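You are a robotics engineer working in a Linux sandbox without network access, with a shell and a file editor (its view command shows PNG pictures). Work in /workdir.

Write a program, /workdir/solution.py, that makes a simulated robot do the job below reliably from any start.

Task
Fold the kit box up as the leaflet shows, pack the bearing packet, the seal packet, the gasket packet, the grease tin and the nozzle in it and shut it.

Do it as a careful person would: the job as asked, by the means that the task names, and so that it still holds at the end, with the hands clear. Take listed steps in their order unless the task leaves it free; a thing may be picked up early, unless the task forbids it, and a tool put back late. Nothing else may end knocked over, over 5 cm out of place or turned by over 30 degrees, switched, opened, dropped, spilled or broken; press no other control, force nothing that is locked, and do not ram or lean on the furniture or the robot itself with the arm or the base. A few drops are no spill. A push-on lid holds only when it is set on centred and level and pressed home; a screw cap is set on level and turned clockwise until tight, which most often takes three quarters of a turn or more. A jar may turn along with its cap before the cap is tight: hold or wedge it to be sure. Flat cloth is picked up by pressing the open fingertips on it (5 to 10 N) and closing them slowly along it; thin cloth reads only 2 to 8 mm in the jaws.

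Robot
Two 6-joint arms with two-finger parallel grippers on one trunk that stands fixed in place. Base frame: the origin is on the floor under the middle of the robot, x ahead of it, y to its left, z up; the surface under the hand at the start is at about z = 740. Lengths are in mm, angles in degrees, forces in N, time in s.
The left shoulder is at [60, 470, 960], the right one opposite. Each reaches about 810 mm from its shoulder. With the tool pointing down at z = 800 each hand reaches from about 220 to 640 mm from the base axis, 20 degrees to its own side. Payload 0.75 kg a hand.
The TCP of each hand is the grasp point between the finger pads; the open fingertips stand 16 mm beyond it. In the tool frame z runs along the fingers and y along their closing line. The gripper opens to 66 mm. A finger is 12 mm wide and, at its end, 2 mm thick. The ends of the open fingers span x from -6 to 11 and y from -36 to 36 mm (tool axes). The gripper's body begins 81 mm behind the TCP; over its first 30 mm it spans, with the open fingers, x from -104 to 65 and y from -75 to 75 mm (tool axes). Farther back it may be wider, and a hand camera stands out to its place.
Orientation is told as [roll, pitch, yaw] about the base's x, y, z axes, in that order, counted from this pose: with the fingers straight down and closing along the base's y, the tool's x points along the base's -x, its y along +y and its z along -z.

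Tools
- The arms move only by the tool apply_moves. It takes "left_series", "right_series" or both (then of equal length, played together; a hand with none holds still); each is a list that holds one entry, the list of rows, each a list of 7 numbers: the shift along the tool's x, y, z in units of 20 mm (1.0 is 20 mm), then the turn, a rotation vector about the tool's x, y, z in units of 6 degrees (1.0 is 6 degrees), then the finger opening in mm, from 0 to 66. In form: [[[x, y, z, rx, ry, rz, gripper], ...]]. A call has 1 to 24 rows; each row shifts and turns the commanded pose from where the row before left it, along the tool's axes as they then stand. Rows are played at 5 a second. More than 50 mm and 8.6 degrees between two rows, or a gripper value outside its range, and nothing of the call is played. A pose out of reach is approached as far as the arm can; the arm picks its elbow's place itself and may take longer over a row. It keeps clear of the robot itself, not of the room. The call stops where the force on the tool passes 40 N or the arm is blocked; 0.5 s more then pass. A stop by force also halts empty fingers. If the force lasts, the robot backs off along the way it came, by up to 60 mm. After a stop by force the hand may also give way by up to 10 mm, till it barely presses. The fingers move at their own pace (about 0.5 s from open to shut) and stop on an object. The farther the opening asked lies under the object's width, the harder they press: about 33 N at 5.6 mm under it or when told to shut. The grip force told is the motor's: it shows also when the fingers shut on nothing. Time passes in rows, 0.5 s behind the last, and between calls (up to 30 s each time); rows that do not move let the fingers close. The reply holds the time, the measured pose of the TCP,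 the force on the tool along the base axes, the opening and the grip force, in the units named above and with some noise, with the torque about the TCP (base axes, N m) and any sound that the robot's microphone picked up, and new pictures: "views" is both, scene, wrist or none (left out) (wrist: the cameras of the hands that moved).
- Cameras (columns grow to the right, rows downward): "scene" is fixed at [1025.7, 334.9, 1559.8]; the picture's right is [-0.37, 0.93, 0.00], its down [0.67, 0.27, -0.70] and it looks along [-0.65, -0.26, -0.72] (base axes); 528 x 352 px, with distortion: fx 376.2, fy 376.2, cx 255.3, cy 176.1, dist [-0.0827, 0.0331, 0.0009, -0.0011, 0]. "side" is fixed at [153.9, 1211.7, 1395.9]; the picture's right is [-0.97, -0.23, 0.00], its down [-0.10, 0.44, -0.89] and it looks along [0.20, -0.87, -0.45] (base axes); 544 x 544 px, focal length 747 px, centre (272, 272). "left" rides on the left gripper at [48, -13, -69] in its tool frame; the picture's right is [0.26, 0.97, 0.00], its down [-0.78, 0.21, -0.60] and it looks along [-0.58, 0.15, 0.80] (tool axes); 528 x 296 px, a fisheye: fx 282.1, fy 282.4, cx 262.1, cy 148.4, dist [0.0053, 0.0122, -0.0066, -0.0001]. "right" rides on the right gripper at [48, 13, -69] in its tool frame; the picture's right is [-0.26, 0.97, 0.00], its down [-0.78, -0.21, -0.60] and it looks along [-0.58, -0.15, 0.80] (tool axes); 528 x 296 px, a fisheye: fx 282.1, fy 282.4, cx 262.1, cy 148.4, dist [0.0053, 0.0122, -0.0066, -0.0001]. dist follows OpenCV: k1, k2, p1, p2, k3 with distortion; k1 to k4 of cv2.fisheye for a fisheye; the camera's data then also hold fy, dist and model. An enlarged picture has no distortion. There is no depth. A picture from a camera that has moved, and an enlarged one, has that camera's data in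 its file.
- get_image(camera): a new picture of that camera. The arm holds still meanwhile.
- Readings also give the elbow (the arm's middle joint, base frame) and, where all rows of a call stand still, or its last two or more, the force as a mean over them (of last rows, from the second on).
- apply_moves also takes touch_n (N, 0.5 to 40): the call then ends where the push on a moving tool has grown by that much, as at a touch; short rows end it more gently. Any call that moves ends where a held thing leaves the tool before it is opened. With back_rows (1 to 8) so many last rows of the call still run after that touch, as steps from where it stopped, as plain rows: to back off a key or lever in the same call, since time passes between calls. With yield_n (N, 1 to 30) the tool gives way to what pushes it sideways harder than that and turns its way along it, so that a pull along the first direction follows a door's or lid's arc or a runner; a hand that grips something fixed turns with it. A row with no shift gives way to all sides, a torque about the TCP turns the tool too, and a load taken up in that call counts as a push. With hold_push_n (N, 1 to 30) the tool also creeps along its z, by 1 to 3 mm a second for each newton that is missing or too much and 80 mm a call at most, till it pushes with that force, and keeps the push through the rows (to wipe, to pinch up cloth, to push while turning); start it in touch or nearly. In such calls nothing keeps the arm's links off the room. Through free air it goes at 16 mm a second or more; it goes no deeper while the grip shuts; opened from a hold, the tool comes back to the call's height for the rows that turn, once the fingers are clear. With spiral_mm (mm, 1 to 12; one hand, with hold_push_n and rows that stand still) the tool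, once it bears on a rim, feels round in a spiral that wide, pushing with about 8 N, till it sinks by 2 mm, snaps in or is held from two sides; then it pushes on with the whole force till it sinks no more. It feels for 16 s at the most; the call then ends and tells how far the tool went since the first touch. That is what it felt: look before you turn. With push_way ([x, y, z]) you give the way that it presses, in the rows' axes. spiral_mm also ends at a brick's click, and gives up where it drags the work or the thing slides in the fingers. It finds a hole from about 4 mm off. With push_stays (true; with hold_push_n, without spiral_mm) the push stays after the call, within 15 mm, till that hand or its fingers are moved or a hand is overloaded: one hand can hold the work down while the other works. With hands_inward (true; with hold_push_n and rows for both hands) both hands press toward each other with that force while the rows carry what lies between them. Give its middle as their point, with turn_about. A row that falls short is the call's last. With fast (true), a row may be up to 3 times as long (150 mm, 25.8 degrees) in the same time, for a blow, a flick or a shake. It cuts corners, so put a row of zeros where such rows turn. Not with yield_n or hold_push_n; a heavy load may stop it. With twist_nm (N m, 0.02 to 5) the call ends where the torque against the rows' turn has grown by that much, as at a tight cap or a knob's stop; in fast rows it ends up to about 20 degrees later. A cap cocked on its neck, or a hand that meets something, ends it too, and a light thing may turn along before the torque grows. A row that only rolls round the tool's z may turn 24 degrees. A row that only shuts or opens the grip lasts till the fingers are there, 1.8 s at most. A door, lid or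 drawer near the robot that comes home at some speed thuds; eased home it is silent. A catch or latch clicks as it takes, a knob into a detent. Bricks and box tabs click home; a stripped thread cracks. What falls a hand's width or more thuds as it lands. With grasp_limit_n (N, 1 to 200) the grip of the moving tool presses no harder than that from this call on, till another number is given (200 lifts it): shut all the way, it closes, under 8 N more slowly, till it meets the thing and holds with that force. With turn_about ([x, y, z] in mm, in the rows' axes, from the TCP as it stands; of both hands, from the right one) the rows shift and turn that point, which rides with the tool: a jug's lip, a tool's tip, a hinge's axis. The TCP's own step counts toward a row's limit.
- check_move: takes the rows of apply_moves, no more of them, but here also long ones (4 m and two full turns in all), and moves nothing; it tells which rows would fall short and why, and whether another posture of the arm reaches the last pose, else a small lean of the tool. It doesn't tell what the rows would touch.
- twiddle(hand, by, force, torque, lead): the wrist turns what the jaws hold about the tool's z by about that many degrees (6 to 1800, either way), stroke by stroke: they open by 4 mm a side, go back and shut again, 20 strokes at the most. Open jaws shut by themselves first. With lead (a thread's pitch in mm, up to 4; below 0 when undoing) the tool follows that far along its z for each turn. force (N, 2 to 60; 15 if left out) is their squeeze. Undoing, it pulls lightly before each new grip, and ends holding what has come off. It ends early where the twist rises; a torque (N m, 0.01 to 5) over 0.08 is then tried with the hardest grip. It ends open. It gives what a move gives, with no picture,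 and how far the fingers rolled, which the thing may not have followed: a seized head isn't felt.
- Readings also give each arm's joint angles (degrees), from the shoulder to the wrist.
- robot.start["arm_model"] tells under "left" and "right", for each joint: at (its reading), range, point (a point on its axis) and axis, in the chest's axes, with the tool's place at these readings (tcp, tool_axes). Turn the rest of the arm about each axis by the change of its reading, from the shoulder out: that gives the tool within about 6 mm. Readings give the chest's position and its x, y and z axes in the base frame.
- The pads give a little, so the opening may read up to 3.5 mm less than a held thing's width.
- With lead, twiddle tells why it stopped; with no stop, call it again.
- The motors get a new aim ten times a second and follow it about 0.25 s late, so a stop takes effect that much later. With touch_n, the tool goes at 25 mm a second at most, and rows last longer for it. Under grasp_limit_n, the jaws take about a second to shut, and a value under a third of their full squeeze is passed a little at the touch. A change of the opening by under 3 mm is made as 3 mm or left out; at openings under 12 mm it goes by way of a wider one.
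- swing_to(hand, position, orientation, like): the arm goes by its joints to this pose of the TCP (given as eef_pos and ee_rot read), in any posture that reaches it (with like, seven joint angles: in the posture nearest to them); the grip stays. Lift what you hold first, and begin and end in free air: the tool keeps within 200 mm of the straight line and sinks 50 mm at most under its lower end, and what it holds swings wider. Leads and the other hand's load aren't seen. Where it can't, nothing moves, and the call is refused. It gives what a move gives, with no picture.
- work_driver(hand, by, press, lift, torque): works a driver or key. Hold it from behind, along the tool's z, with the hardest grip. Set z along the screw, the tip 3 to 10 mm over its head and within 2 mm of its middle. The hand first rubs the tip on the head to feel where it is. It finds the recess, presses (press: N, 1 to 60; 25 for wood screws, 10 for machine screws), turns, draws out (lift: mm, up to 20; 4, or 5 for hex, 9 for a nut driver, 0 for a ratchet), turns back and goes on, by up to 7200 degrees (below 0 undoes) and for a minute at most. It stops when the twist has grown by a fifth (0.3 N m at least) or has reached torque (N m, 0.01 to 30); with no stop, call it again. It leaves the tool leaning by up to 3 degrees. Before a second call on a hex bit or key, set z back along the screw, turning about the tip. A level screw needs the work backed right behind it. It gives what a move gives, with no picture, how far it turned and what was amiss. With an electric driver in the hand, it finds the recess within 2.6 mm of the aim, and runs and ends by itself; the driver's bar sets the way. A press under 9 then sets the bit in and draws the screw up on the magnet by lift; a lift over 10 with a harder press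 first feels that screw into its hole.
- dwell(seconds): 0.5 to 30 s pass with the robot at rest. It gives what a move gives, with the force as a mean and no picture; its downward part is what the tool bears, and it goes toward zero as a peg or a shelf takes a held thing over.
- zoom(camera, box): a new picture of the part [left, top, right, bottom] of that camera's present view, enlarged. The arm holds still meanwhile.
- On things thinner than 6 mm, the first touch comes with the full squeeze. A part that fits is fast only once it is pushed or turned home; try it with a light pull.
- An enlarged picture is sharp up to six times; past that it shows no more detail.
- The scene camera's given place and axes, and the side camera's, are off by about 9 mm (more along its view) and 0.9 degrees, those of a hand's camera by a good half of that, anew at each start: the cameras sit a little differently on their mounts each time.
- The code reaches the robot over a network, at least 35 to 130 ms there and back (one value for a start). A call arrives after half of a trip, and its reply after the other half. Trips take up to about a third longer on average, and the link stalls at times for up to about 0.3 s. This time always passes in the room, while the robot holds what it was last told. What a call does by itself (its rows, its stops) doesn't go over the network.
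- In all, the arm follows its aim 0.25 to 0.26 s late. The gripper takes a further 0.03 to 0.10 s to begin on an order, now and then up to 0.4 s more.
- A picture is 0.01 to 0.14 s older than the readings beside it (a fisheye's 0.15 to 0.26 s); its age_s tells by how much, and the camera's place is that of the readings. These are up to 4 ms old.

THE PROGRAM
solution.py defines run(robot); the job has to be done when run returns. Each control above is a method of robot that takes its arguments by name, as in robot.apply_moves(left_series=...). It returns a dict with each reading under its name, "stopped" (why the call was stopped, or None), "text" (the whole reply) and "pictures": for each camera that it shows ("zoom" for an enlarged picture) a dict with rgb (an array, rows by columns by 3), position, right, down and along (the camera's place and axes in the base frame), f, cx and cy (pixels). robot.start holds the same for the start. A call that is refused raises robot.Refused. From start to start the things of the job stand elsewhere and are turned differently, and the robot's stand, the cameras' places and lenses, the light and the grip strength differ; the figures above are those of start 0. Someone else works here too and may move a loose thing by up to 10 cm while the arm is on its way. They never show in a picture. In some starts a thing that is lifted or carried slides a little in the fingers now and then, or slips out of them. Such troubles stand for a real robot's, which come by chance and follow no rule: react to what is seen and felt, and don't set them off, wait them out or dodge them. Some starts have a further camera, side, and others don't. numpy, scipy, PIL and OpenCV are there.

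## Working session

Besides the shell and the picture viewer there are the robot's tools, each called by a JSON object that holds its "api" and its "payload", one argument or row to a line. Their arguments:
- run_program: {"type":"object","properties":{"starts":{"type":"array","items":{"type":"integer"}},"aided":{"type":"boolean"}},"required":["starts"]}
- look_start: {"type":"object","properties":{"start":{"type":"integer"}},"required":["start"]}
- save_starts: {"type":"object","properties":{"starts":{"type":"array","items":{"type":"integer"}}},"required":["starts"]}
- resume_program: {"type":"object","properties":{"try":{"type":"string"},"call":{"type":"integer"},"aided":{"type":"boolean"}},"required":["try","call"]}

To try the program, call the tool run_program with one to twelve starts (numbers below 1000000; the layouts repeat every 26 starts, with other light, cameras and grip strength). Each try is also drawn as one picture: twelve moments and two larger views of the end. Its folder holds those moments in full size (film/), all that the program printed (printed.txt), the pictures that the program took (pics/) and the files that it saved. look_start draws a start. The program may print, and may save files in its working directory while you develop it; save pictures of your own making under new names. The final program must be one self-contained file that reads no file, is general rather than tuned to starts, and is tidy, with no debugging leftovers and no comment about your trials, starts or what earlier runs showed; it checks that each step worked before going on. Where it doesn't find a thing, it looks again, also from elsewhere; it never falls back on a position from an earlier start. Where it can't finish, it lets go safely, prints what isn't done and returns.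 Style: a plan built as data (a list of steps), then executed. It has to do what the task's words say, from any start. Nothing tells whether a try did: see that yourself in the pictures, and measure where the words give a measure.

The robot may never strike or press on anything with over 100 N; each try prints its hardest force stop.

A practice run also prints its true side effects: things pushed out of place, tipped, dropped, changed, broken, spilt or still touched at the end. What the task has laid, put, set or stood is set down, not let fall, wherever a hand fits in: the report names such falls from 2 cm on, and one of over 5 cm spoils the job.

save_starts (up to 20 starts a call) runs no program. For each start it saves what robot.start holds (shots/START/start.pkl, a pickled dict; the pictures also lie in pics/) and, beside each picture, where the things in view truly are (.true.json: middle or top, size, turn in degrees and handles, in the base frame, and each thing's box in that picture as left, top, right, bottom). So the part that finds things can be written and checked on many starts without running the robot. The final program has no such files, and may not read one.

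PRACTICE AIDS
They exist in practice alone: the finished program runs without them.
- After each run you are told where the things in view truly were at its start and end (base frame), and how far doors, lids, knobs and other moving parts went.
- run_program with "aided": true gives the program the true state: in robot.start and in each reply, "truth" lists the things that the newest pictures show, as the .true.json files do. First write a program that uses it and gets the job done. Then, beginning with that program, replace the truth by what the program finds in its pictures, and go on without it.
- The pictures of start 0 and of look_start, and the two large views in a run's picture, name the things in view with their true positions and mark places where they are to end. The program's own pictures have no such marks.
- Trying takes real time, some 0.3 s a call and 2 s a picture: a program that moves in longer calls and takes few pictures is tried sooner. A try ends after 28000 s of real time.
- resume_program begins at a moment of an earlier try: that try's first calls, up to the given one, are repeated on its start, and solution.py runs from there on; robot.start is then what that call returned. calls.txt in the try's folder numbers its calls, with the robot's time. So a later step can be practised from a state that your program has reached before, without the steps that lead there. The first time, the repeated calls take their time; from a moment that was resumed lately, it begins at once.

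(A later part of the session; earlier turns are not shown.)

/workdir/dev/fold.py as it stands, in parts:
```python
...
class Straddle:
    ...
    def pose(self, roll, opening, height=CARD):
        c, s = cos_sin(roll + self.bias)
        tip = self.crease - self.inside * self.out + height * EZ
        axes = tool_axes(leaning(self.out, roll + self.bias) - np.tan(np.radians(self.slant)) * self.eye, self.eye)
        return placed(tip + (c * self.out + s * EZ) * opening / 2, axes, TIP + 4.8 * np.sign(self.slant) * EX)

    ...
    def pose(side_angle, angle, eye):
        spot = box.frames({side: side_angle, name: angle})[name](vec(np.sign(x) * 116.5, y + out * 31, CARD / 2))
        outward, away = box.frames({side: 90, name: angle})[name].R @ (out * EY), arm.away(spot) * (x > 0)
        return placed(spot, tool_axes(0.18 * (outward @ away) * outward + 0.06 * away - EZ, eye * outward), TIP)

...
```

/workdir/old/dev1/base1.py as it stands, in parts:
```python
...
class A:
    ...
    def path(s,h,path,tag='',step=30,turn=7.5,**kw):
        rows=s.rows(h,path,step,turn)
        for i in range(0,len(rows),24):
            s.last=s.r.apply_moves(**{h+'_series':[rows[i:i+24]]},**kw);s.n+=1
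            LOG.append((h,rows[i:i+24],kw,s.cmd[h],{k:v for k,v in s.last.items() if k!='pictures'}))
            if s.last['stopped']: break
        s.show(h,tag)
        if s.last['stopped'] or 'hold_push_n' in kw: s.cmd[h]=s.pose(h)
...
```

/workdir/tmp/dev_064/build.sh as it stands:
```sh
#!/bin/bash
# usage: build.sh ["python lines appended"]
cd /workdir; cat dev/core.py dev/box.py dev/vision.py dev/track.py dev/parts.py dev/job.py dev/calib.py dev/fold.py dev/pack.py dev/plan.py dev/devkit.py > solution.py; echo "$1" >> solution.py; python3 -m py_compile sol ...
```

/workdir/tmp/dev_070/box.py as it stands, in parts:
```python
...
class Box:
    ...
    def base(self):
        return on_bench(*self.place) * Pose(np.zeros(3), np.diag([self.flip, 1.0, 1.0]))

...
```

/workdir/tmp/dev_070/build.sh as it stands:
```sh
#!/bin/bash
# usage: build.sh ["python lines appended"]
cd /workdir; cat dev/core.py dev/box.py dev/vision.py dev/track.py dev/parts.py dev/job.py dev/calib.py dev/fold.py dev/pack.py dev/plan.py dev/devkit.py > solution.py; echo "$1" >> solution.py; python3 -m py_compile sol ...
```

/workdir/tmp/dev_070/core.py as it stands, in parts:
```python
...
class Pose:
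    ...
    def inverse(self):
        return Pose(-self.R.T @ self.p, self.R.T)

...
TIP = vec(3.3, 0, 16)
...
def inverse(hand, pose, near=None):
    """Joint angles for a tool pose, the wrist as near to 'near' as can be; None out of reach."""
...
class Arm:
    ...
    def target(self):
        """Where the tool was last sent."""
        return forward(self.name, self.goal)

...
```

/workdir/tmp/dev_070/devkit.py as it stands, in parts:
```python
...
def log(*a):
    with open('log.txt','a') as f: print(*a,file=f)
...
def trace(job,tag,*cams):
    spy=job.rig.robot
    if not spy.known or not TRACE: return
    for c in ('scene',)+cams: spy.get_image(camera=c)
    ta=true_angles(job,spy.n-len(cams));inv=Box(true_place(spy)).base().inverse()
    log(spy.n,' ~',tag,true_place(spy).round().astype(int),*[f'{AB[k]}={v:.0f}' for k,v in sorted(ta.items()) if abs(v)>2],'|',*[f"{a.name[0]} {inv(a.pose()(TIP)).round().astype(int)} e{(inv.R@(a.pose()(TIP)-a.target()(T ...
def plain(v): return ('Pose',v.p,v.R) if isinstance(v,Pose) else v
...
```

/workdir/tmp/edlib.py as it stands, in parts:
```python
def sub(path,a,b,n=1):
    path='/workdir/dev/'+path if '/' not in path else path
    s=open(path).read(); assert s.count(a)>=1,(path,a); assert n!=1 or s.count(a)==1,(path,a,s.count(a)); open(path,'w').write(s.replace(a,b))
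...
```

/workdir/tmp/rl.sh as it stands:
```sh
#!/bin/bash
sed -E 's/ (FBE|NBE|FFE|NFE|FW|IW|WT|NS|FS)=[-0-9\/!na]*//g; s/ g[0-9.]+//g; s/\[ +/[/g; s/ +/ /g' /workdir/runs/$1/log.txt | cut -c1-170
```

```bash
cd /workdir; sed -E 's/(NS|FS|NFE|FFE|NBE|FBE|Nw|Fw|IW|FW)=[-0-9]+ //g; s/ g[0-9.]+//g' runs/075_start3/log.txt | cut -c1-150
```

```text
RESUMED 064_start3 24
970  ~ half [400   3  -4] LID=54 FL=60 WT=85 | l [-12  88   2] e[ 2 -1  1] w0.0 r [-22  18 121] e[ 1 -2 -1] w0.0
974  ~ forced [400   4  -4] LID=78 FL=60 WT=85 | l [-13 131  80] e[0 2 0] w0.6 r [-22  39  76] e[1 0 2] w0.0
TROUBLE 974 shut the lid - Failed('forced') []
983 look l [401   3  -4] e [ 0.4 -0.6 -0. ] 0.75  BW=39/41 LID=39/37 FL=71/61!
988 look l [401   3  -4] e [ 0.6 -0.1 -0.1] 0.8  BW=38/41 LID=39/37 FL=71/61!
   lid 0.06 9.0
996 look r [399   0  -3] e [-0.8 -3.2  0.2] 0.84 WIDE BW=45/41 LID=33/37 FL=71/61!
1004  ~ half [400   3  -4] LID=63 FL=61 WT=85 | l [-14  86   2] e[2 0 0] w0.0 r [-24  17 123] e[1 0 1] w0.8
1011  ~ lowered [400   3  -4] LID=74 FL=61 WT=85 | l [-17 101  80] e[-1  0  0] w0.1 r [-27  29  96] e[-2 -1 -2] w0.8
1013  ~ tucked [400   1  -4] LID=74 FL=105 WT=85 | l [-16  61  55] e[0 1 0] w0.0 r [-27  29  97] e[-1 -2 -2] w0.8
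1015  ~ entered [401   1  -5] LID=79 FL=115 WT=85 | l [-18  62  53] e[0 0 0] w0.0 r [-28  37  79] e[ 0  0 -1] w0.8
1017  ~ left [401   1  -5] LID=81 FL=95 WT=85 | l [-20 123  86] e[ 0 -1  1] w0.1 r [-27  42  71] e[1 2 2] w0.8
TROUBLE 1017 shut the lid - Failed('forced after entering') []
1026 look l [401   1  -4] e [0.3 0.1 0.4] 0.81  BW=47/49 LID=49/47
1033 look l [402   1  -4] e [0.6 0.1 0.6] 0.75 WIDE BW=48/49 LID=48/47
   lid 0.05 2.0
1039 look r [402   0  -3] e [ 0.4 -0.7  1.1] 0.72  BW=49/49 LID=48/47
1048  ~ wall up [401   1  -5] BW=90 LID=58 WT=85 | l [-17  87   2] e[ 0 -1  1] w0.0 r [-25 -57  66] e[-1  2  0] w0.0
1050  ~ half [401   2  -5] LID=64 FL=71 WT=85 | l [-17  86   2] e[ 0 -1  1] w0.0 r [-23  23 111] e[ 2 -1  0] w0.0
1055  ~ lowered [401   2  -5] LID=74 FL=71 WT=85 | l [-15 103  80] e[1 1 0] w0.6 r [-26  30  95] e[-1 -1 -2] w0.0
1057  ~ tucked [401  -2  -5] LID=74 FL=104 WT=85 | l [-13  63  55] e[3 0 0] w0.4 r [-26  31  96] e[-1 -3 -3] w0.0
1059  ~ entered [402  -1  -5] LID=80 FL=113 WT=85 | l [-14  62  53] e[ 3 -1  0] w0.1 r [-26  38  79] e[ 1 -1 -2] w0.0
1061  ~ left [402  -1  -5] LID=83 FL=93 WT=85 | l [-17 125  86] e[ 1 -1  1] w0.6 r [-25  43  70] e[2 1 2] w0.0
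1065  ~ home [402  -1  -5] LID=95 FL=85 WT=85 | l [-18 125  86] e[ 0 -1  1] w0.6 r [-26  41  45] e[ 0 -3 -5] w0.0
1073 look l [402  -3  -4] e [0.4 0.2 0.3] 0.92  BW=84/88 LID=94/95 FL=71/85!
   lid 0.88 -3.0
STOP 25 call 1074
END @1074 285s cpu 65
```

```bash
cd /workdir
python3 - <<'E'
import sys;sys.path.insert(0,'tmp')
from edlib import *
f='dev/devkit.py'
sub(f,'''    if not spy.known or not TRACE: return
''','''    if not spy.known or not TRACE:
        inv=job.box.base().inverse()
        return log(spy.n,' ~',tag,*[f"{a.name[0]} {inv(a.pose()(TIP)).round().astype(int)} e{(inv.R@(a.pose()(TIP)-a.target()(TIP))).round().astype(int)} w{a.width} g{a.squeeze}" for a in (job.fore,job.aft) if a.pose().p[2]<950])
''')
E
dev/build.sh ""; rm -rf tmp/dev_076; cp -r dev tmp/dev_076; python3 tmp/dry.py 0 5 15 17 2>&1 | tail -20
```

```text
0 END @910 8s cpu 9 rows 7343 tops ['38/0', '66/0', '66/0', '66/2', '88/0', '93/0']
5 END @931 15s cpu 16 rows 7417 tops ['38/0', '38/6', '66/0', '38/36', '66/0', '66/6', '88/0', '93/0']
15 END @1013 24s cpu 25 rows 8117 tops ['38/0', '38/0', '45/0', '38/0', '38/0', '107/0', '68/0', '88/0', '66/0', '66/0']
17 END @939 32s cpu 33 rows 7498 tops ['38/0', '107/0', '38/24', '73/0', '38/54', '78/0', '66/0', '66/0']
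```

{"api": "run_program", "payload": {
  "starts": [26,27,28,30,31,33,35,36,38,39,41,43],
  "aided": false
}}

```text
start 26: the program ran to its end; ended at 2084 s after 954 calls; force stops 2, the hardest at 51 N; side effects: none; picture: runs/076_start26/film.png
truly, at the start (base frame, mm): kit box middle [395.0, 81.0, 741.0], turned -178.0 degrees; bearing packet middle [542.0, 337.0, 754.0], turned 144.0 degrees; kit box inside top [395.0, 80.0, 743.0], turned -178.0 degrees; seal packet middle [380.0, 363.0, 753.0], turned 2.0 degrees; gasket packet middle [480.0, 474.0, 749.0], turned 61.0 degrees; grease tin middle [295.0, -305.0, 751.0], turned -36.0 degrees; nozzle middle [463.0, -413.0, 755.0], turned -95.0 degrees; kit box back wall middle [398.0, -24.0, 741.0], turned to -0.0 degrees (shut 90.0, open 0.0); kit box right back ear middle [288.0, -26.0, 741.0], turned to 0.0 degrees (shut 90.0, open 0.0); kit box lid middle [401.0, -124.0, 741.0], turned to 0.0 degrees (shut 90.0, open 0.0); kit box right lid wing middle [301.0, -130.0, 741.0], turned to 0.0 degrees (shut 90.0, open 0.0); kit box inner wall middle [391.0, 240.0, 741.0], turned to 0.0 degrees (shut 90.0, open 0.0); kit box wall top middle [392.0, 213.0, 741.0], turned to -0.0 degrees (shut 90.0, open 0.0); kit box front wall middle [392.0, 187.0, 741.0], turned to -0.0 degrees (shut 90.0, open 0.0); kit box right front ear middle [282.0, 186.0, 741.0], turned to -0.0 degrees (shut 90.0, open 0.0); kit box right side middle [285.0, 78.0, 741.0], turned to 0.0 degrees (shut 90.0, open 0.0)
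truly, at the end (base frame, mm): kit box middle [389.0, -4.0, 741.0], turned 177.0 degrees; bearing packet middle [346.0, 17.0, 757.0], turned 177.0 degrees; kit box inside top [389.0, -5.0, 743.0], turned 177.0 degrees; seal packet middle [400.0, 20.0, 756.0], turned -3.0 degrees; gasket packet middle [445.0, 11.0, 752.0], turned 88.0 degrees; grease tin middle [356.0, -38.0, 754.0], turned 17.0 degrees; nozzle middle [417.0, -39.0, 758.0], turned -21.0 degrees; kit box right front ear middle [335.0, 78.0, 765.0], turned to 89.6 degrees (shut 90.0, open 0.0); kit box wall top middle [393.0, 75.0, 789.0], turned to 84.8 degrees (shut 90.0, open 0.0); kit box right back ear middle [325.0, -79.0, 765.0], turned to 89.4 degrees (shut 90.0, open 0.0); kit box front wall middle [393.0, 78.0, 765.0], turned to 89.4 degrees (shut 90.0, open 0.0); kit box back wall middle [385.0, -86.0, 765.0], turned to 87.5 degrees (shut 90.0, open 0.0); kit box inner wall middle [393.0, 71.0, 766.0], turned to 94.3 degrees (shut 90.0, open 0.0); kit box lid flap middle [392.0, 66.0, 763.0], turned to 84.7 degrees (shut 90.0, open 0.0); kit box left back ear middle [445.0, -85.0, 765.0], turned to 89.4 degrees (shut 90.0, open 0.0); kit box left front ear middle [450.0, 72.0, 765.0], turned to 89.6 degrees (shut 90.0, open 0.0)
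truly, parts that move: kit box back wall turns from 90 (shut) to 0 (open) degrees: -0 at the start, -1.2 to 87.5 on the way, 87.5 at the end; kit box right back ear turns from 90 (shut) to 0 (open) degrees: 0 at the start, -23 to 164.2 on the way, 89.4 at the end; kit box lid turns from 90 (shut) to 0 (open) degrees: 0 at the start, -0.8 to 95 on the way, 95 at the end; kit box right lid wing turns from 90 (shut) to 0 (open) degrees: 0 at the start, 0 to 169.2 on the way, 90.4 at the end; kit box inner wall turns from 90 (shut) to 0 (open) degrees: 0 at the start, 0 to 154.5 on the way, 94.3 at the end; kit box wall top turns from 90 (shut) to 0 (open) degrees: -0 at the start, -0.3 to 86.4 on the way, 84.8 at the end; kit box front wall turns from 90 (shut) to 0 (open) degrees: -0 at the start, -2.3 to 92.8 on the way, 89.4 at the end; kit box right front ear turns from 90 (shut) to 0 (open) degrees: -0 at the start, -22.6 to 166.8 on the way, 89.6 at the end
The box is folded, packed and shut.

start 27: the program ran to its end; ended at 2511 s after 1132 calls; force stops 2, the hardest at 46 N; side effects: none; picture: runs/076_start27/film.png
truly, at the start (base frame, mm): kit box middle [414.0, 128.0, 741.0], turned -156.0 degrees; bearing packet middle [665.0, 352.0, 754.0], turned -160.0 degrees; kit box inside top [414.0, 127.0, 743.0], turned -156.0 degrees; seal packet middle [365.0, 356.0, 753.0], turned -67.0 degrees; gasket packet middle [541.0, 308.0, 749.0], turned -144.0 degrees; grease tin middle [656.0, -300.0, 751.0], turned -83.0 degrees; nozzle middle [434.0, -235.0, 755.0], turned -120.0 degrees; kit box right lid wing middle [409.0, -103.0, 741.0], turned to 0.0 degrees (shut 90.0, open 0.0); kit box right back ear middle [357.0,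 -12.0, 741.0], turned to 0.0 degrees (shut 90.0, open 0.0); kit box inner wall middle [348.0, 273.0, 741.0], turned to 0.0 degrees (shut 90.0, open 0.0); kit box wall top middle [359.0, 249.0, 741.0], turned to -0.0 degrees (shut 90.0, open 0.0); kit box left front ear middle [470.0, 271.0, 741.0], turned to -0.0 degrees (shut 90.0, open 0.0); kit box front wall middle [370.0, 224.0, 741.0], turned to -0.0 degrees (shut 90.0, open 0.0); kit box lid middle [498.0, -59.0, 741.0], turned to 0.0 degrees (shut 90.0, open 0.0); kit box back wall middle [457.0, 32.0, 741.0], turned to -0.0 degrees (shut 90.0, open 0.0); kit box right side middle [313.0, 83.0, 741.0], turned to 0.0 degrees (shut 90.0, open 0.0)
truly, at the end (base frame, mm): kit box middle [397.0, -7.0, 741.0], turned 177.0 degrees; bearing packet middle [352.0, 15.0, 757.0], turned 177.0 degrees; kit box inside top [397.0, -8.0, 743.0], turned 177.0 degrees; seal packet middle [406.0, 14.0, 756.0], turned -93.0 degrees; gasket packet middle [450.0, 1.0, 752.0], turned -93.0 degrees; grease tin middle [362.0, -41.0, 754.0], turned 102.0 degrees; nozzle middle [425.0, -42.0, 758.0], turned -61.0 degrees; kit box right back ear middle [333.0, -82.0, 765.0], turned to 89.5 degrees (shut 90.0, open 0.0); kit box right front ear middle [344.0, 75.0, 765.0], turned to 89.6 degrees (shut 90.0, open 0.0); kit box wall top middle [401.0, 72.0, 789.0], turned to 86.5 degrees (shut 90.0, open 0.0); kit box back wall middle [393.0, -89.0, 765.0], turned to 87.5 degrees (shut 90.0, open 0.0); kit box front wall middle [401.0, 75.0, 765.0], turned to 89.4 degrees (shut 90.0, open 0.0); kit box inner wall middle [401.0, 68.0, 766.0], turned to 92.6 degrees (shut 90.0, open 0.0); kit box lid flap middle [401.0, 63.0, 763.0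], turned to 84.7 degrees (shut 90.0, open 0.0); kit box left back ear middle [453.0, -88.0, 765.0], turned to 89.5 degrees (shut 90.0, open 0.0); kit box left front ear middle [458.0, 69.0, 765.0], turned to 89.6 degrees (shut 90.0, open 0.0)
truly, parts that move: kit box right lid wing turns from 90 (shut) to 0 (open) degrees: 0 at the start, 0 to 167.9 on the way, 90.6 at the end; kit box right back ear turns from 90 (shut) to 0 (open) degrees: 0 at the start, -15 to 168.5 on the way, 89.5 at the end; kit box inner wall turns from 90 (shut) to 0 (open) degrees: 0 at the start, -0.1 to 154.5 on the way, 92.6 at the end; kit box wall top turns from 90 (shut) to 0 (open) degrees: -0 at the start, -0.1 to 88 on the way, 86.5 at the end; kit box left front ear turns from 90 (shut) to 0 (open) degrees: -0 at the start, -7.2 to 168.2 on the way, 89.6 at the end; kit box front wall turns from 90 (shut) to 0 (open) degrees: -0 at the start, -3.8 to 93.1 on the way, 89.4 at the end; kit box lid turns from 90 (shut) to 0 (open) degrees: 0 at the start, -1.4 to 95.1 on the way, 95 at the end; kit box back wall turns from 90 (shut) to 0 (open) degrees: -0 at the start, -0.3 to 87.5 on the way, 87.5 at the end
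pack the grease tin: the grease tin has slipped from the fingers
The box is folded, packed and shut.

start 28: the program ran to its end; ended at 2386 s after 1052 calls; force stops 1, the hardest at 54 N; side effects: none; picture: runs/076_start28/film.png
truly, at the start (base frame, mm): kit box middle [395.0, 45.0, 741.0], turned -156.0 degrees; bearing packet middle [448.0, 333.0, 754.0], turned 103.0 degrees; kit box inside top [395.0, 44.0, 743.0], turned -156.0 degrees; seal packet middle [535.0, 347.0, 753.0], turned -5.0 degrees; gasket packet middle [323.0, 310.0, 749.0], turned -157.0 degrees; grease tin middle [635.0, -231.0, 751.0], turned -159.0 degrees; nozzle middle [328.0, -231.0, 755.0], turned 135.0 degrees; kit box right back ear middle [338.0, -95.0, 741.0], turned to 0.0 degrees (shut 90.0, open 0.0); kit box right side middle [294.0, 0.0, 741.0], turned to 0.0 degrees (shut 90.0, open 0.0); kit box back wall middle [438.0, -51.0, 741.0], turned to -0.0 degrees (shut 90.0, open 0.0); kit box right lid wing middle [390.0, -186.0, 741.0], turned to 0.0 degrees (shut 90.0, open 0.0); kit box lid middle [479.0, -142.0, 741.0], turned to 0.0 degrees (shut 90.0, open 0.0); kit box inner wall middle [329.0, 190.0, 741.0], turned to 0.0 degrees (shut 90.0, open 0.0); kit box wall top middle [340.0, 166.0, 741.0], turned to -0.0 degrees (shut 90.0, open 0.0); kit box right front ear middle [250.0, 98.0, 741.0], turned to -0.0 degrees (shut 90.0, open 0.0); kit box front wall middle [351.0, 141.0, 741.0], turned to -0.0 degrees (shut 90.0, open 0.0)
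truly, at the end (base frame, mm): kit box middle [397.0, 1.0, 741.0], turned 178.0 degrees; bearing packet middle [346.0, 23.0, 757.0], turned 89.0 degrees; kit box inside top [397.0, -1.0, 743.0], turned 178.0 degrees; seal packet middle [405.0, 21.0, 756.0], turned -2.0 degrees; grease tin middle [364.0, -33.0, 754.0], turned -86.0 degrees; nozzle middle [425.0, -35.0, 758.0], turned -179.0 degrees; kit box right front ear middle [341.0, 81.0, 765.0], turned to 89.6 degrees (shut 90.0, open 0.0); kit box wall top middle [399.0, 80.0, 789.0], turned to 84.2 degrees (shut 90.0, open 0.0); kit box right back ear middle [334.0, -76.0, 765.0], turned to 89.5 degrees (shut 90.0, open 0.0); kit box front wall middle [399.0, 83.0, 765.0], turned to 89.4 degrees (shut 90.0, open 0.0); kit box back wall middle [394.0, -81.0, 765.0], turned to 89.1 degrees (shut 90.0, open 0.0); kit box inner wall middle [399.0, 76.0, 766.0], turned to 94.9 degrees (shut 90.0, open 0.0); kit box lid flap middle [399.0, 72.0, 763.0], turned to 86.7 degrees (shut 90.0, open 0.0); kit box left front ear middle [456.0, 78.0, 765.0], turned to 89.6 degrees (shut 90.0, open 0.0); kit box left back ear middle [455.0, -79.0, 765.0], turned to 89.5 degrees (shut 90.0, open 0.0); kit box right side middle [310.0, 4.0, 765.0], turned to 89.5 degrees (shut 90.0, open 0.0)
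truly, parts that move: kit box right back ear turns from 90 (shut) to 0 (open) degrees: 0 at the start, -24.4 to 166.7 on the way, 89.5 at the end; kit box right side turns from 90 (shut) to 0 (open) degrees: 0 at the start, 0 to 146.5 on the way, 89.5 at the end; kit box back wall turns from 90 (shut) to 0 (open) degrees: -0 at the start, -1.1 to 89.1 on the way, 89.1 at the end; kit box right lid wing turns from 90 (shut) to 0 (open) degrees: 0 at the start, 0 to 155.8 on the way, 87.8 at the end; kit box lid turns from 90 (shut) to 0 (open) degrees: 0 at the start, -1.7 to 93.3 on the way, 93.3 at the end; kit box inner wall turns from 90 (shut) to 0 (open) degrees: 0 at the start, 0 to 154.5 on the way, 94.9 at the end; kit box wall top turns from 90 (shut) to 0 (open) degrees: -0 at the start, -0.3 to 85.8 on the way, 84.2 at the end; kit box right front ear turns from 90 (shut) to 0 (open) degrees: -0 at the start, -24 to 167.2 on the way, 89.6 at the end
The box is folded, packed and shut.

start 30: the program ran to its end; ended at 2423 s after 1116 calls; force stops 2, the hardest at 49 N; side effects: none; picture: runs/076_start30/film.png
truly, at the start (base frame, mm): kit box middle [395.0, 112.0, 741.0], turned 149.0 degrees; bearing packet middle [508.0, 351.0, 754.0], turned -82.0 degrees; kit box inside top [394.0, 110.0, 743.0], turned 149.0 degrees; seal packet middle [455.0, 434.0, 753.0], turned -51.0 degrees; gasket packet middle [271.0, 362.0, 749.0], turned 143.0 degrees; grease tin middle [447.0, -289.0, 751.0], turned -39.0 degrees; nozzle middle [287.0, -248.0, 755.0], turned 161.0 degrees; kit box lid middle [288.0, -63.0, 741.0], turned to 0.0 degrees (shut 90.0, open 0.0); kit box back wall middle [340.0, 22.0, 741.0], turned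 to -0.0 degrees (shut 90.0, open 0.0); kit box right lid wing middle [201.0, -14.0, 741.0], turned to 0.0 degrees (shut 90.0, open 0.0); kit box inner wall middle [477.0, 247.0, 741.0], turned to 0.0 degrees (shut 90.0, open 0.0); kit box right front ear middle [357.0, 261.0, 741.0], turned to -0.0 degrees (shut 90.0, open 0.0); kit box right back ear middle [246.0, 80.0, 741.0], turned to 0.0 degrees (shut 90.0, open 0.0); kit box left lid wing middle [371.0, -118.0, 741.0], turned to 0.0 degrees (shut 90.0, open 0.0); kit box wall top middle [464.0, 225.0, 741.0], turned to -0.0 degrees (shut 90.0, open 0.0); kit box lid flap middle [238.0, -145.0, 741.0], turned to 0.0 degrees (shut 90.0, open 0.0)
truly, at the end (base frame, mm): kit box middle [397.0, 4.0, 741.0], turned 176.0 degrees; bearing packet middle [350.0, 22.0, 757.0], turned -95.0 degrees; kit box inside top [397.0, 2.0, 743.0], turned 176.0 degrees; seal packet middle [408.0, 25.0, 756.0], turned -95.0 degrees; gasket packet middle [450.0, 15.0, 752.0], turned 85.0 degrees; grease tin middle [359.0, -28.0, 754.0], turned 10.0 degrees; nozzle middle [421.0, -37.0, 758.0], turned -168.0 degrees; kit box right front ear middle [345.0, 86.0, 765.0], turned to 89.6 degrees (shut 90.0, open 0.0); kit box wall top middle [403.0, 82.0, 789.0], turned to 84.7 degrees (shut 90.0, open 0.0); kit box right back ear middle [332.0, -71.0, 765.0], turned to 89.4 degrees (shut 90.0, open 0.0); kit box back wall middle [392.0, -79.0, 765.0], turned to 87.9 degrees (shut 90.0, open 0.0); kit box front wall middle [403.0, 85.0, 765.0], turned to 89.4 degrees (shut 90.0, open 0.0); kit box inner wall middle [402.0, 78.0, 766.0], turned to 94.4 degrees (shut 90.0, open 0.0); kit box lid flap middle [402.0, 74.0, 763.0],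 turned to 85.2 degrees (shut 90.0, open 0.0); kit box left back ear middle [452.0, -79.0, 765.0], turned to 89.4 degrees (shut 90.0, open 0.0); kit box left front ear middle [460.0, 78.0, 765.0], turned to 89.6 degrees (shut 90.0, open 0.0)
truly, parts that move: kit box lid turns from 90 (shut) to 0 (open) degrees: 0 at the start, -1.3 to 94.5 on the way, 94.5 at the end; kit box back wall turns from 90 (shut) to 0 (open) degrees: -0 at the start, -4.5 to 87.9 on the way, 87.9 at the end; kit box right lid wing turns from 90 (shut) to 0 (open) degrees: 0 at the start, 0 to 160.6 on the way, 88.7 at the end; kit box inner wall turns from 90 (shut) to 0 (open) degrees: 0 at the start, 0 to 154.5 on the way, 94.4 at the end; kit box right front ear turns from 90 (shut) to 0 (open) degrees: -0 at the start, -20.8 to 170.9 on the way, 89.6 at the end; kit box right back ear turns from 90 (shut) to 0 (open) degrees: 0 at the start, -21.1 to 166.1 on the way, 89.4 at the end; kit box left lid wing turns from 90 (shut) to 0 (open) degrees: 0 at the start, 0 to 155.5 on the way, 87.8 at the end; kit box wall top turns from 90 (shut) to 0 (open) degrees: -0 at the start, -0.3 to 86.2 on the way, 84.7 at the end
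The box is folded, packed and shut.

start 31: the program ran to its end; ended at 2257 s after 1037 calls; force stops 1, the hardest at 48 N; side effects: none; picture: runs/076_start31/film.png
truly, at the start (base frame, mm): kit box middle [472.0, 83.0, 741.0], turned -176.0 degrees; bearing packet middle [448.0, 432.0, 754.0], turned 118.0 degrees; kit box inside top [473.0, 81.0, 743.0], turned -176.0 degrees; seal packet middle [708.0, 240.0, 753.0], turned -50.0 degrees; gasket packet middle [370.0, 349.0, 749.0], turned -18.0 degrees; grease tin middle [381.0, -286.0, 751.0], turned -176.0 degrees; nozzle middle [606.0, -236.0, 755.0], turned -124.0 degrees; kit box right lid wing middle [388.0, -132.0, 741.0], turned to 0.0 degrees (shut 90.0, open 0.0); kit box right back ear middle [370.0, -30.0, 741.0], turned to 0.0 degrees (shut 90.0, open 0.0); kit box inner wall middle [461.0, 241.0, 741.0], turned to 0.0 degrees (shut 90.0, open 0.0); kit box wall top middle [463.0, 214.0, 741.0], turned to -0.0 degrees (shut 90.0, open 0.0); kit box front wall middle [465.0, 188.0, 741.0], turned to -0.0 degrees (shut 90.0, open 0.0); kit box lid middle [487.0, -122.0, 741.0], turned to 0.0 degrees (shut 90.0, open 0.0); kit box back wall middle [480.0, -22.0, 741.0], turned to -0.0 degrees (shut 90.0, open 0.0); kit box left front ear middle [574.0, 198.0, 741.0], turned to -0.0 degrees (shut 90.0, open 0.0); kit box right side middle [363.0, 75.0, 741.0], turned to 0.0 degrees (shut 90.0, open 0.0)
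truly, at the end (base frame, mm): kit box middle [399.0, -2.0, 741.0], turned 179.0 degrees; bearing packet middle [347.0, 19.0, 757.0], turned 87.0 degrees; kit box inside top [399.0, -3.0, 743.0], turned 179.0 degrees; seal packet middle [403.0, 20.0, 756.0], turned -1.0 degrees; grease tin middle [364.0, -36.0, 754.0], turned -122.0 degrees; nozzle middle [427.0, -38.0, 758.0], turned -52.0 degrees; kit box right front ear middle [343.0, 78.0, 765.0], turned to 89.6 degrees (shut 90.0, open 0.0); kit box wall top middle [401.0, 77.0, 789.0], turned to 82.3 degrees (shut 90.0, open 0.0); kit box right back ear middle [337.0, -79.0, 765.0], turned to 89.5 degrees (shut 90.0, open 0.0); kit box front wall middle [401.0, 80.0, 765.0], turned to 89.4 degrees (shut 90.0, open 0.0); kit box back wall middle [397.0, -84.0, 765.0], turned to 88.5 degrees (shut 90.0, open 0.0); kit box inner wall middle [401.0, 73.0, 766.0], turned to 96.7 degrees (shut 90.0, open 0.0); kit box lid flap middle [400.0, 69.0, 763.0], turned to 86.0 degrees (shut 90.0, open 0.0); kit box left front ear middle [458.0, 76.0, 765.0], turned to 89.6 degrees (shut 90.0, open 0.0); kit box left back ear middle [457.0, -81.0, 765.0], turned to 89.5 degrees (shut 90.0, open 0.0); kit box right side middle [312.0, 0.0, 765.0], turned to 89.5 degrees (shut 90.0, open 0.0)
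truly, parts that move: kit box right lid wing turns from 90 (shut) to 0 (open) degrees: 0 at the start, 0 to 160.4 on the way, 88.2 at the end; kit box right back ear turns from 90 (shut) to 0 (open) degrees: 0 at the start, -20.5 to 165.8 on the way, 89.5 at the end; kit box inner wall turns from 90 (shut) to 0 (open) degrees: 0 at the start, 0 to 154.5 on the way, 96.7 at the end; kit box wall top turns from 90 (shut) to 0 (open) degrees: -0 at the start, -0.2 to 83.8 on the way, 82.3 at the end; kit box front wall turns from 90 (shut) to 0 (open) degrees: -0 at the start, -2.7 to 90.7 on the way, 89.4 at the end; kit box lid turns from 90 (shut) to 0 (open) degrees: 0 at the start, -1.4 to 93.9 on the way, 93.9 at the end; kit box back wall turns from 90 (shut) to 0 (open) degrees: -0 at the start, -3.7 to 88.5 on the way, 88.5 at the end; kit box left front ear turns from 90 (shut) to 0 (open) degrees: -0 at the start, -7.8 to 165 on the way, 89.6 at the end
The box is folded, packed and shut.

start 33: the program ran to its end; ended at 3164 s after 1435 calls; force stops 3, the hardest at 49 N; side effects: none; picture: runs/076_start33/film.png
truly, at the start (base frame, mm): kit box middle [483.0, 64.0, 741.0], turned 154.0 degrees; bearing packet middle [449.0, 368.0, 754.0], turned 148.0 degrees; kit box inside top [482.0, 62.0, 743.0], turned 154.0 degrees; seal packet middle [687.0, 334.0, 753.0], turned -67.0 degrees; gasket packet middle [559.0, 312.0, 749.0], turned 19.0 degrees; grease tin middle [576.0, -328.0, 751.0], turned 137.0 degrees; nozzle middle [346.0, -302.0, 755.0], turned 117.0 degrees; kit box right front ear middle [432.0, 209.0, 741.0], turned to -0.0 degrees (shut 90.0, open 0.0); kit box right side middle [384.0, 112.0, 741.0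], turned to 0.0 degrees (shut 90.0, open 0.0); kit box right lid wing middle [301.0, -79.0, 741.0], turned to 0.0 degrees (shut 90.0, open 0.0); kit box right back ear middle [338.0, 18.0, 741.0], turned to 0.0 degrees (shut 90.0, open 0.0); kit box lid middle [392.0, -121.0, 741.0], turned to 0.0 degrees (shut 90.0, open 0.0); kit box front wall middle [529.0, 158.0, 741.0], turned to -0.0 degrees (shut 90.0, open 0.0); kit box wall top middle [541.0, 182.0, 741.0], turned to -0.0 degrees (shut 90.0, open 0.0); kit box back wall middle [436.0, -31.0, 741.0], turned to -0.0 degrees (shut 90.0, open 0.0); kit box inner wall middle [553.0, 206.0, 741.0], turned to 0.0 degrees (shut 90.0, open 0.0)
truly, at the end (base frame, mm): kit box middle [400.0, -4.0, 741.0], turned 179.0 degrees; bearing packet middle [351.0, 18.0, 757.0], turned 180.0 degrees; kit box inside top [400.0, -5.0, 743.0], turned 179.0 degrees; seal packet middle [407.0, 19.0, 756.0], turned -91.0 degrees; gasket packet middle [454.0, 13.0, 752.0], turned 89.0 degrees; grease tin middle [366.0, -40.0, 754.0], turned -147.0 degrees; nozzle middle [427.0, -40.0, 758.0], turned 178.0 degrees; kit box right back ear middle [339.0, -81.0, 765.0], turned to 89.4 degrees (shut 90.0, open 0.0); kit box right front ear middle [344.0, 75.0, 765.0], turned to 89.6 degrees (shut 90.0, open 0.0); kit box wall top middle [401.0, 75.0, 789.0], turned to 87.1 degrees (shut 90.0, open 0.0); kit box back wall middle [399.0, -86.0, 765.0], turned to 87.5 degrees (shut 90.0, open 0.0); kit box front wall middle [401.0, 78.0, 765.0], turned to 89.4 degrees (shut 90.0, open 0.0); kit box inner wall middle [401.0, 71.0, 766.0], turned to 92.0 degrees (shut 90.0, open 0.0); kit box lid flap middle [401.0, 66.0, 763.0], turned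 to 84.7 degrees (shut 90.0, open 0.0); kit box left back ear middle [459.0, -83.0, 765.0], turned to 89.4 degrees (shut 90.0, open 0.0); kit box left front ear middle [459.0, 74.0, 765.0], turned to 89.6 degrees (shut 90.0, open 0.0)
truly, parts that move: kit box right front ear turns from 90 (shut) to 0 (open) degrees: -0 at the start, -26.9 to 166 on the way, 89.6 at the end; kit box right side turns from 90 (shut) to 0 (open) degrees: 0 at the start, 0 to 147.7 on the way, 89.7 at the end; kit box right lid wing turns from 90 (shut) to 0 (open) degrees: 0 at the start, -5.8 to 156 on the way, 87.8 at the end; kit box right back ear turns from 90 (shut) to 0 (open) degrees: 0 at the start, -27.2 to 165.8 on the way, 89.4 at the end; kit box lid turns from 90 (shut) to 0 (open) degrees: 0 at the start, -0.7 to 95 on the way, 95 at the end; kit box front wall turns from 90 (shut) to 0 (open) degrees: -0 at the start, -1.7 to 92 on the way, 89.4 at the end; kit box wall top turns from 90 (shut) to 0 (open) degrees: -0 at the start, -0.2 to 88.7 on the way, 87.1 at the end; kit box back wall turns from 90 (shut) to 0 (open) degrees: -0 at the start, -2.1 to 87.5 on the way, 87.5 at the end
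fold the far side up: the box can't be made out
pack the seal packet: a finger has come down on the seal packet
The box is folded, packed and shut.

start 35: the program ran to its end; ended at 2101 s after 953 calls; force stops 1, the hardest at 47 N; side effects: none; picture: runs/076_start35/film.png
truly, at the start (base frame, mm): kit box middle [497.0, -33.0, 741.0], turned -177.0 degrees; bearing packet middle [509.0, 336.0, 754.0], turned 117.0 degrees; kit box inside top [497.0, -35.0, 743.0], turned -177.0 degrees; seal packet middle [373.0, 320.0, 753.0], turned 123.0 degrees; gasket packet middle [474.0, 425.0, 749.0], turned -56.0 degrees; grease tin middle [565.0, -467.0, 751.0], turned -12.0 degrees; nozzle middle [445.0, -521.0, 755.0], turned -81.0 degrees; kit box right front ear middle [382.0, 68.0, 741.0], turned to -0.0 degrees (shut 90.0, open 0.0); kit box right back ear middle [393.0, -143.0, 741.0], turned to 0.0 degrees (shut 90.0, open 0.0); kit box right lid wing middle [408.0, -246.0, 741.0], turned to 0.0 degrees (shut 90.0, open 0.0); kit box inner wall middle [489.0, 125.0, 741.0], turned to 0.0 degrees (shut 90.0, open 0.0); kit box right side middle [387.0, -39.0, 741.0], turned to 0.0 degrees (shut 90.0, open 0.0); kit box wall top middle [490.0, 99.0, 741.0], turned to -0.0 degrees (shut 90.0, open 0.0); kit box front wall middle [492.0, 72.0, 741.0], turned to -0.0 degrees (shut 90.0, open 0.0); kit box back wall middle [503.0, -138.0, 741.0], turned to -0.0 degrees (shut 90.0, open 0.0); kit box lid middle [508.0, -238.0, 741.0], turned to 0.0 degrees (shut 90.0, open 0.0)
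truly, at the end (base frame, mm): kit box middle [391.0, 0.0, 741.0], turned 177.0 degrees; bearing packet middle [352.0, 20.0, 757.0], turned 85.0 degrees; kit box inside top [391.0, -1.0, 743.0], turned 177.0 degrees; seal packet middle [398.0, 27.0, 756.0], turned 177.0 degrees; gasket packet middle [444.0, 12.0, 752.0], turned -94.0 degrees; grease tin middle [360.0, -31.0, 754.0], turned 74.0 degrees; nozzle middle [416.0, -42.0, 758.0], turned 21.0 degrees; kit box right back ear middle [327.0, -74.0, 765.0], turned to 89.4 degrees (shut 90.0, open 0.0); kit box right front ear middle [339.0, 82.0, 765.0], turned to 89.6 degrees (shut 90.0, open 0.0); kit box back wall middle [386.0, -82.0, 765.0], turned to 88.1 degrees (shut 90.0, open 0.0); kit box wall top middle [396.0, 79.0, 789.0], turned to 85.1 degrees (shut 90.0, open 0.0); kit box front wall middle [396.0, 82.0, 765.0], turned to 89.4 degrees (shut 90.0, open 0.0); kit box inner wall middle [396.0, 75.0, 766.0], turned to 94.0 degrees (shut 90.0, open 0.0); kit box lid flap middle [396.0, 71.0, 763.0], turned to 85.4 degrees (shut 90.0, open 0.0); kit box left back ear middle [447.0, -82.0, 765.0], turned to 89.4 degrees (shut 90.0, open 0.0); kit box left front ear middle [454.0, 75.0, 765.0], turned to 89.6 degrees (shut 90.0, open 0.0)
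truly, parts that move: kit box right front ear turns from 90 (shut) to 0 (open) degrees: -0 at the start, -21.1 to 168.6 on the way, 89.6 at the end; kit box right back ear turns from 90 (shut) to 0 (open) degrees: 0 at the start, -21.4 to 167.3 on the way, 89.4 at the end; kit box right lid wing turns from 90 (shut) to 0 (open) degrees: 0 at the start, 0 to 161.4 on the way, 89.4 at the end; kit box inner wall turns from 90 (shut) to 0 (open) degrees: 0 at the start, 0 to 154.5 on the way, 94 at the end; kit box right side turns from 90 (shut) to 0 (open) degrees: 0 at the start, 0 to 145.4 on the way, 89.6 at the end; kit box wall top turns from 90 (shut) to 0 (open) degrees: -0 at the start, -0.3 to 86.6 on the way, 85.1 at the end; kit box front wall turns from 90 (shut) to 0 (open) degrees: -0 at the start, -2.8 to 91.7 on the way, 89.4 at the end; kit box back wall turns from 90 (shut) to 0 (open) degrees: -0 at the start, -3.7 to 88.1 on the way, 88.1 at the end
The box is folded, packed and shut.

start 36: the program ran to its end; ended at 2330 s after 1070 calls; force stops 3, the hardest at 51 N; side effects: none; picture: runs/076_start36/film.png
truly, at the start (base frame, mm): kit box middle [354.0, 15.0, 741.0], turned 141.0 degrees; bearing packet middle [295.0, 320.0, 754.0], turned 11.0 degrees; kit box inside top [353.0, 14.0, 743.0], turned 141.0 degrees; seal packet middle [542.0, 386.0, 753.0], turned -61.0 degrees; gasket packet middle [466.0, 311.0, 749.0], turned -26.0 degrees; grease tin middle [468.0, -242.0, 751.0], turned 179.0 degrees; nozzle middle [434.0, -328.0, 755.0], turned 122.0 degrees; kit box right front ear middle [336.0, 168.0, 741.0], turned to -0.0 degrees (shut 90.0, open 0.0); kit box left back ear middle [374.0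, -135.0, 741.0], turned to 0.0 degrees (shut 90.0, open 0.0); kit box back wall middle [288.0, -67.0, 741.0], turned to -0.0 degrees (shut 90.0, open 0.0); kit box inner wall middle [454.0, 138.0, 741.0], turned to -0.0 degrees (shut 90.0, open 0.0); kit box wall top middle [437.0, 118.0, 741.0], turned to -0.0 degrees (shut 90.0, open 0.0); kit box front wall middle [421.0, 97.0, 741.0], turned to -0.0 degrees (shut 90.0, open 0.0); kit box left lid wing middle [301.0, -210.0, 741.0], turned to 0.0 degrees (shut 90.0, open 0.0); kit box right side middle [269.0, 84.0, 741.0], turned to 0.0 degrees (shut 90.0, open 0.0); kit box lid middle [225.0, -144.0, 741.0], turned to -0.0 degrees (shut 90.0, open 0.0)
truly, at the end (base frame, mm): kit box middle [401.0, 0.0, 741.0], turned 177.0 degrees; bearing packet middle [355.0, 20.0, 757.0], turned -3.0 degrees; kit box inside top [401.0, -2.0, 743.0], turned 177.0 degrees; seal packet middle [406.0, 26.0, 756.0], turned -93.0 degrees; gasket packet middle [456.0, 12.0, 752.0], turned -95.0 degrees; grease tin middle [367.0, -34.0, 754.0], turned -153.0 degrees; nozzle middle [424.0, -40.0, 758.0], turned -173.0 degrees; kit box right front ear middle [348.0, 81.0, 765.0], turned to 89.6 degrees (shut 90.0, open 0.0); kit box right back ear middle [337.0, -76.0, 765.0], turned to 89.5 degrees (shut 90.0, open 0.0); kit box wall top middle [405.0, 78.0, 789.0], turned to 86.1 degrees (shut 90.0, open 0.0); kit box back wall middle [397.0, -83.0, 765.0], turned to 88.4 degrees (shut 90.0, open 0.0); kit box front wall middle [405.0, 81.0, 765.0], turned to 89.4 degrees (shut 90.0, open 0.0); kit box inner wall middle [405.0, 74.0, 766.0], turned to 93.0 degrees (shut 90.0, open 0.0); kit box lid flap middle [405.0, 70.0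, 763.0], turned to 85.9 degrees (shut 90.0, open 0.0); kit box left back ear middle [457.0, -82.0, 765.0], turned to 89.5 degrees (shut 90.0, open 0.0); kit box left front ear middle [463.0, 75.0, 765.0], turned to 89.6 degrees (shut 90.0, open 0.0)
truly, parts that move: kit box right front ear turns from 90 (shut) to 0 (open) degrees: -0 at the start, -26.1 to 165.8 on the way, 89.6 at the end; kit box left back ear turns from 90 (shut) to 0 (open) degrees: 0 at the start, -12 to 167.7 on the way, 89.5 at the end; kit box back wall turns from 90 (shut) to 0 (open) degrees: -0 at the start, -0.9 to 88.4 on the way, 88.4 at the end; kit box inner wall turns from 90 (shut) to 0 (open) degrees: -0 at the start, -0.1 to 154.5 on the way, 93 at the end; kit box wall top turns from 90 (shut) to 0 (open) degrees: -0 at the start, -1.9 to 87.6 on the way, 86.1 at the end; kit box front wall turns from 90 (shut) to 0 (open) degrees: -0 at the start, -2.6 to 92.4 on the way, 89.4 at the end; kit box left lid wing turns from 90 (shut) to 0 (open) degrees: 0 at the start, 0 to 155.2 on the way, 87.8 at the end; kit box right side turns from 90 (shut) to 0 (open) degrees: 0 at the start, 0 to 147.2 on the way, 89.5 at the end
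clear the working place: the grease tin has slipped from the fingers
The box is folded, packed and shut.

start 38: the program ran to its end; ended at 2190 s after 1008 calls; force stops 2, the hardest at 51 N; side effects: none; picture: runs/076_start38/film.png
truly, at the start (base frame, mm): kit box middle [464.0, 75.0, 741.0], turned 167.0 degrees; bearing packet middle [339.0, 305.0, 754.0], turned -70.0 degrees; kit box inside top [464.0, 73.0, 743.0], turned 167.0 degrees; seal packet middle [342.0, 458.0, 753.0], turned -95.0 degrees; gasket packet middle [568.0, 330.0, 749.0], turned -163.0 degrees; grease tin middle [405.0, -417.0, 751.0], turned -107.0 degrees; nozzle middle [329.0, -293.0, 755.0], turned 78.0 degrees; kit box right lid wing middle [320.0, -105.0, 741.0], turned to 0.0 degrees (shut 90.0, open 0.0); kit box right back ear middle [334.0, -2.0, 741.0], turned to 0.0 degrees (shut 90.0, open 0.0); kit box lid middle [418.0, -125.0, 741.0], turned to 0.0 degrees (shut 90.0, open 0.0); kit box back wall middle [441.0, -28.0, 741.0], turned to -0.0 degrees (shut 90.0, open 0.0); kit box right side middle [357.0, 100.0, 741.0], turned to 0.0 degrees (shut 90.0, open 0.0); kit box lid flap middle [397.0, -218.0, 741.0], turned to 0.0 degrees (shut 90.0, open 0.0); kit box inner wall middle [500.0, 230.0, 741.0], turned to 0.0 degrees (shut 90.0, open 0.0); kit box right front ear middle [381.0, 204.0, 741.0], turned to -0.0 degrees (shut 90.0, open 0.0); kit box wall top middle [494.0, 204.0, 741.0], turned to -0.0 degrees (shut 90.0, open 0.0)
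truly, at the end (base frame, mm): kit box middle [390.0, 1.0, 741.0], turned 177.0 degrees; bearing packet middle [344.0, 20.0, 757.0], turned -3.0 degrees; kit box inside top [390.0, 0.0, 743.0], turned 177.0 degrees; seal packet middle [394.0, 23.0, 756.0], turned -92.0 degrees; gasket packet middle [442.0, 14.0, 752.0], turned -92.0 degrees; grease tin middle [358.0, -36.0, 754.0], turned -36.0 degrees; nozzle middle [423.0, -38.0, 758.0], turned 142.0 degrees; kit box right front ear middle [337.0, 82.0, 765.0], turned to 89.6 degrees (shut 90.0, open 0.0); kit box wall top middle [394.0, 80.0, 789.0], turned to 83.7 degrees (shut 90.0, open 0.0); kit box right back ear middle [326.0, -74.0, 765.0], turned to 89.5 degrees (shut 90.0, open 0.0); kit box back wall middle [386.0, -81.0, 765.0], turned to 88.5 degrees (shut 90.0, open 0.0); kit box front wall middle [394.0, 83.0, 765.0], turned to 89.4 degrees (shut 90.0, open 0.0); kit box inner wall middle [394.0, 76.0, 766.0], turned to 95.4 degrees (shut 90.0, open 0.0); kit box lid flap middle [394.0, 72.0, 763.0], turned to 86.0 degrees (shut 90.0, open 0.0); kit box left back ear middle [447.0, -80.0, 765.0], turned to 89.5 degrees (shut 90.0, open 0.0); kit box left front ear middle [451.0, 77.0, 765.0], turned to 89.6 degrees (shut 90.0, open 0.0)
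truly, parts that move: kit box right lid wing turns from 90 (shut) to 0 (open) degrees: 0 at the start, 0 to 156.1 on the way, 87.8 at the end; kit box right back ear turns from 90 (shut) to 0 (open) degrees: 0 at the start, -21.6 to 165.8 on the way, 89.5 at the end; kit box lid turns from 90 (shut) to 0 (open) degrees: 0 at the start, -0.7 to 93.9 on the way, 93.9 at the end; kit box back wall turns from 90 (shut) to 0 (open) degrees: -0 at the start, -2.1 to 88.5 on the way, 88.5 at the end; kit box right side turns from 90 (shut) to 0 (open) degrees: 0 at the start, 0 to 145.5 on the way, 89.5 at the end; kit box lid flap turns from 90 (shut) to 0 (open) degrees: 0 at the start, -0.1 to 138 on the way, 86 at the end; kit box inner wall turns from 90 (shut) to 0 (open) degrees: 0 at the start, 0 to 154.5 on the way, 95.4 at the end; kit box right front ear turns from 90 (shut) to 0 (open) degrees: -0 at the start, -21.2 to 167.8 on the way, 89.6 at the end
The box is folded, packed and shut.

start 39: the program ran to its end; ended at 2303 s after 1095 calls; force stops 1, the hardest at 55 N; side effects: none; picture: runs/076_start39/film.png
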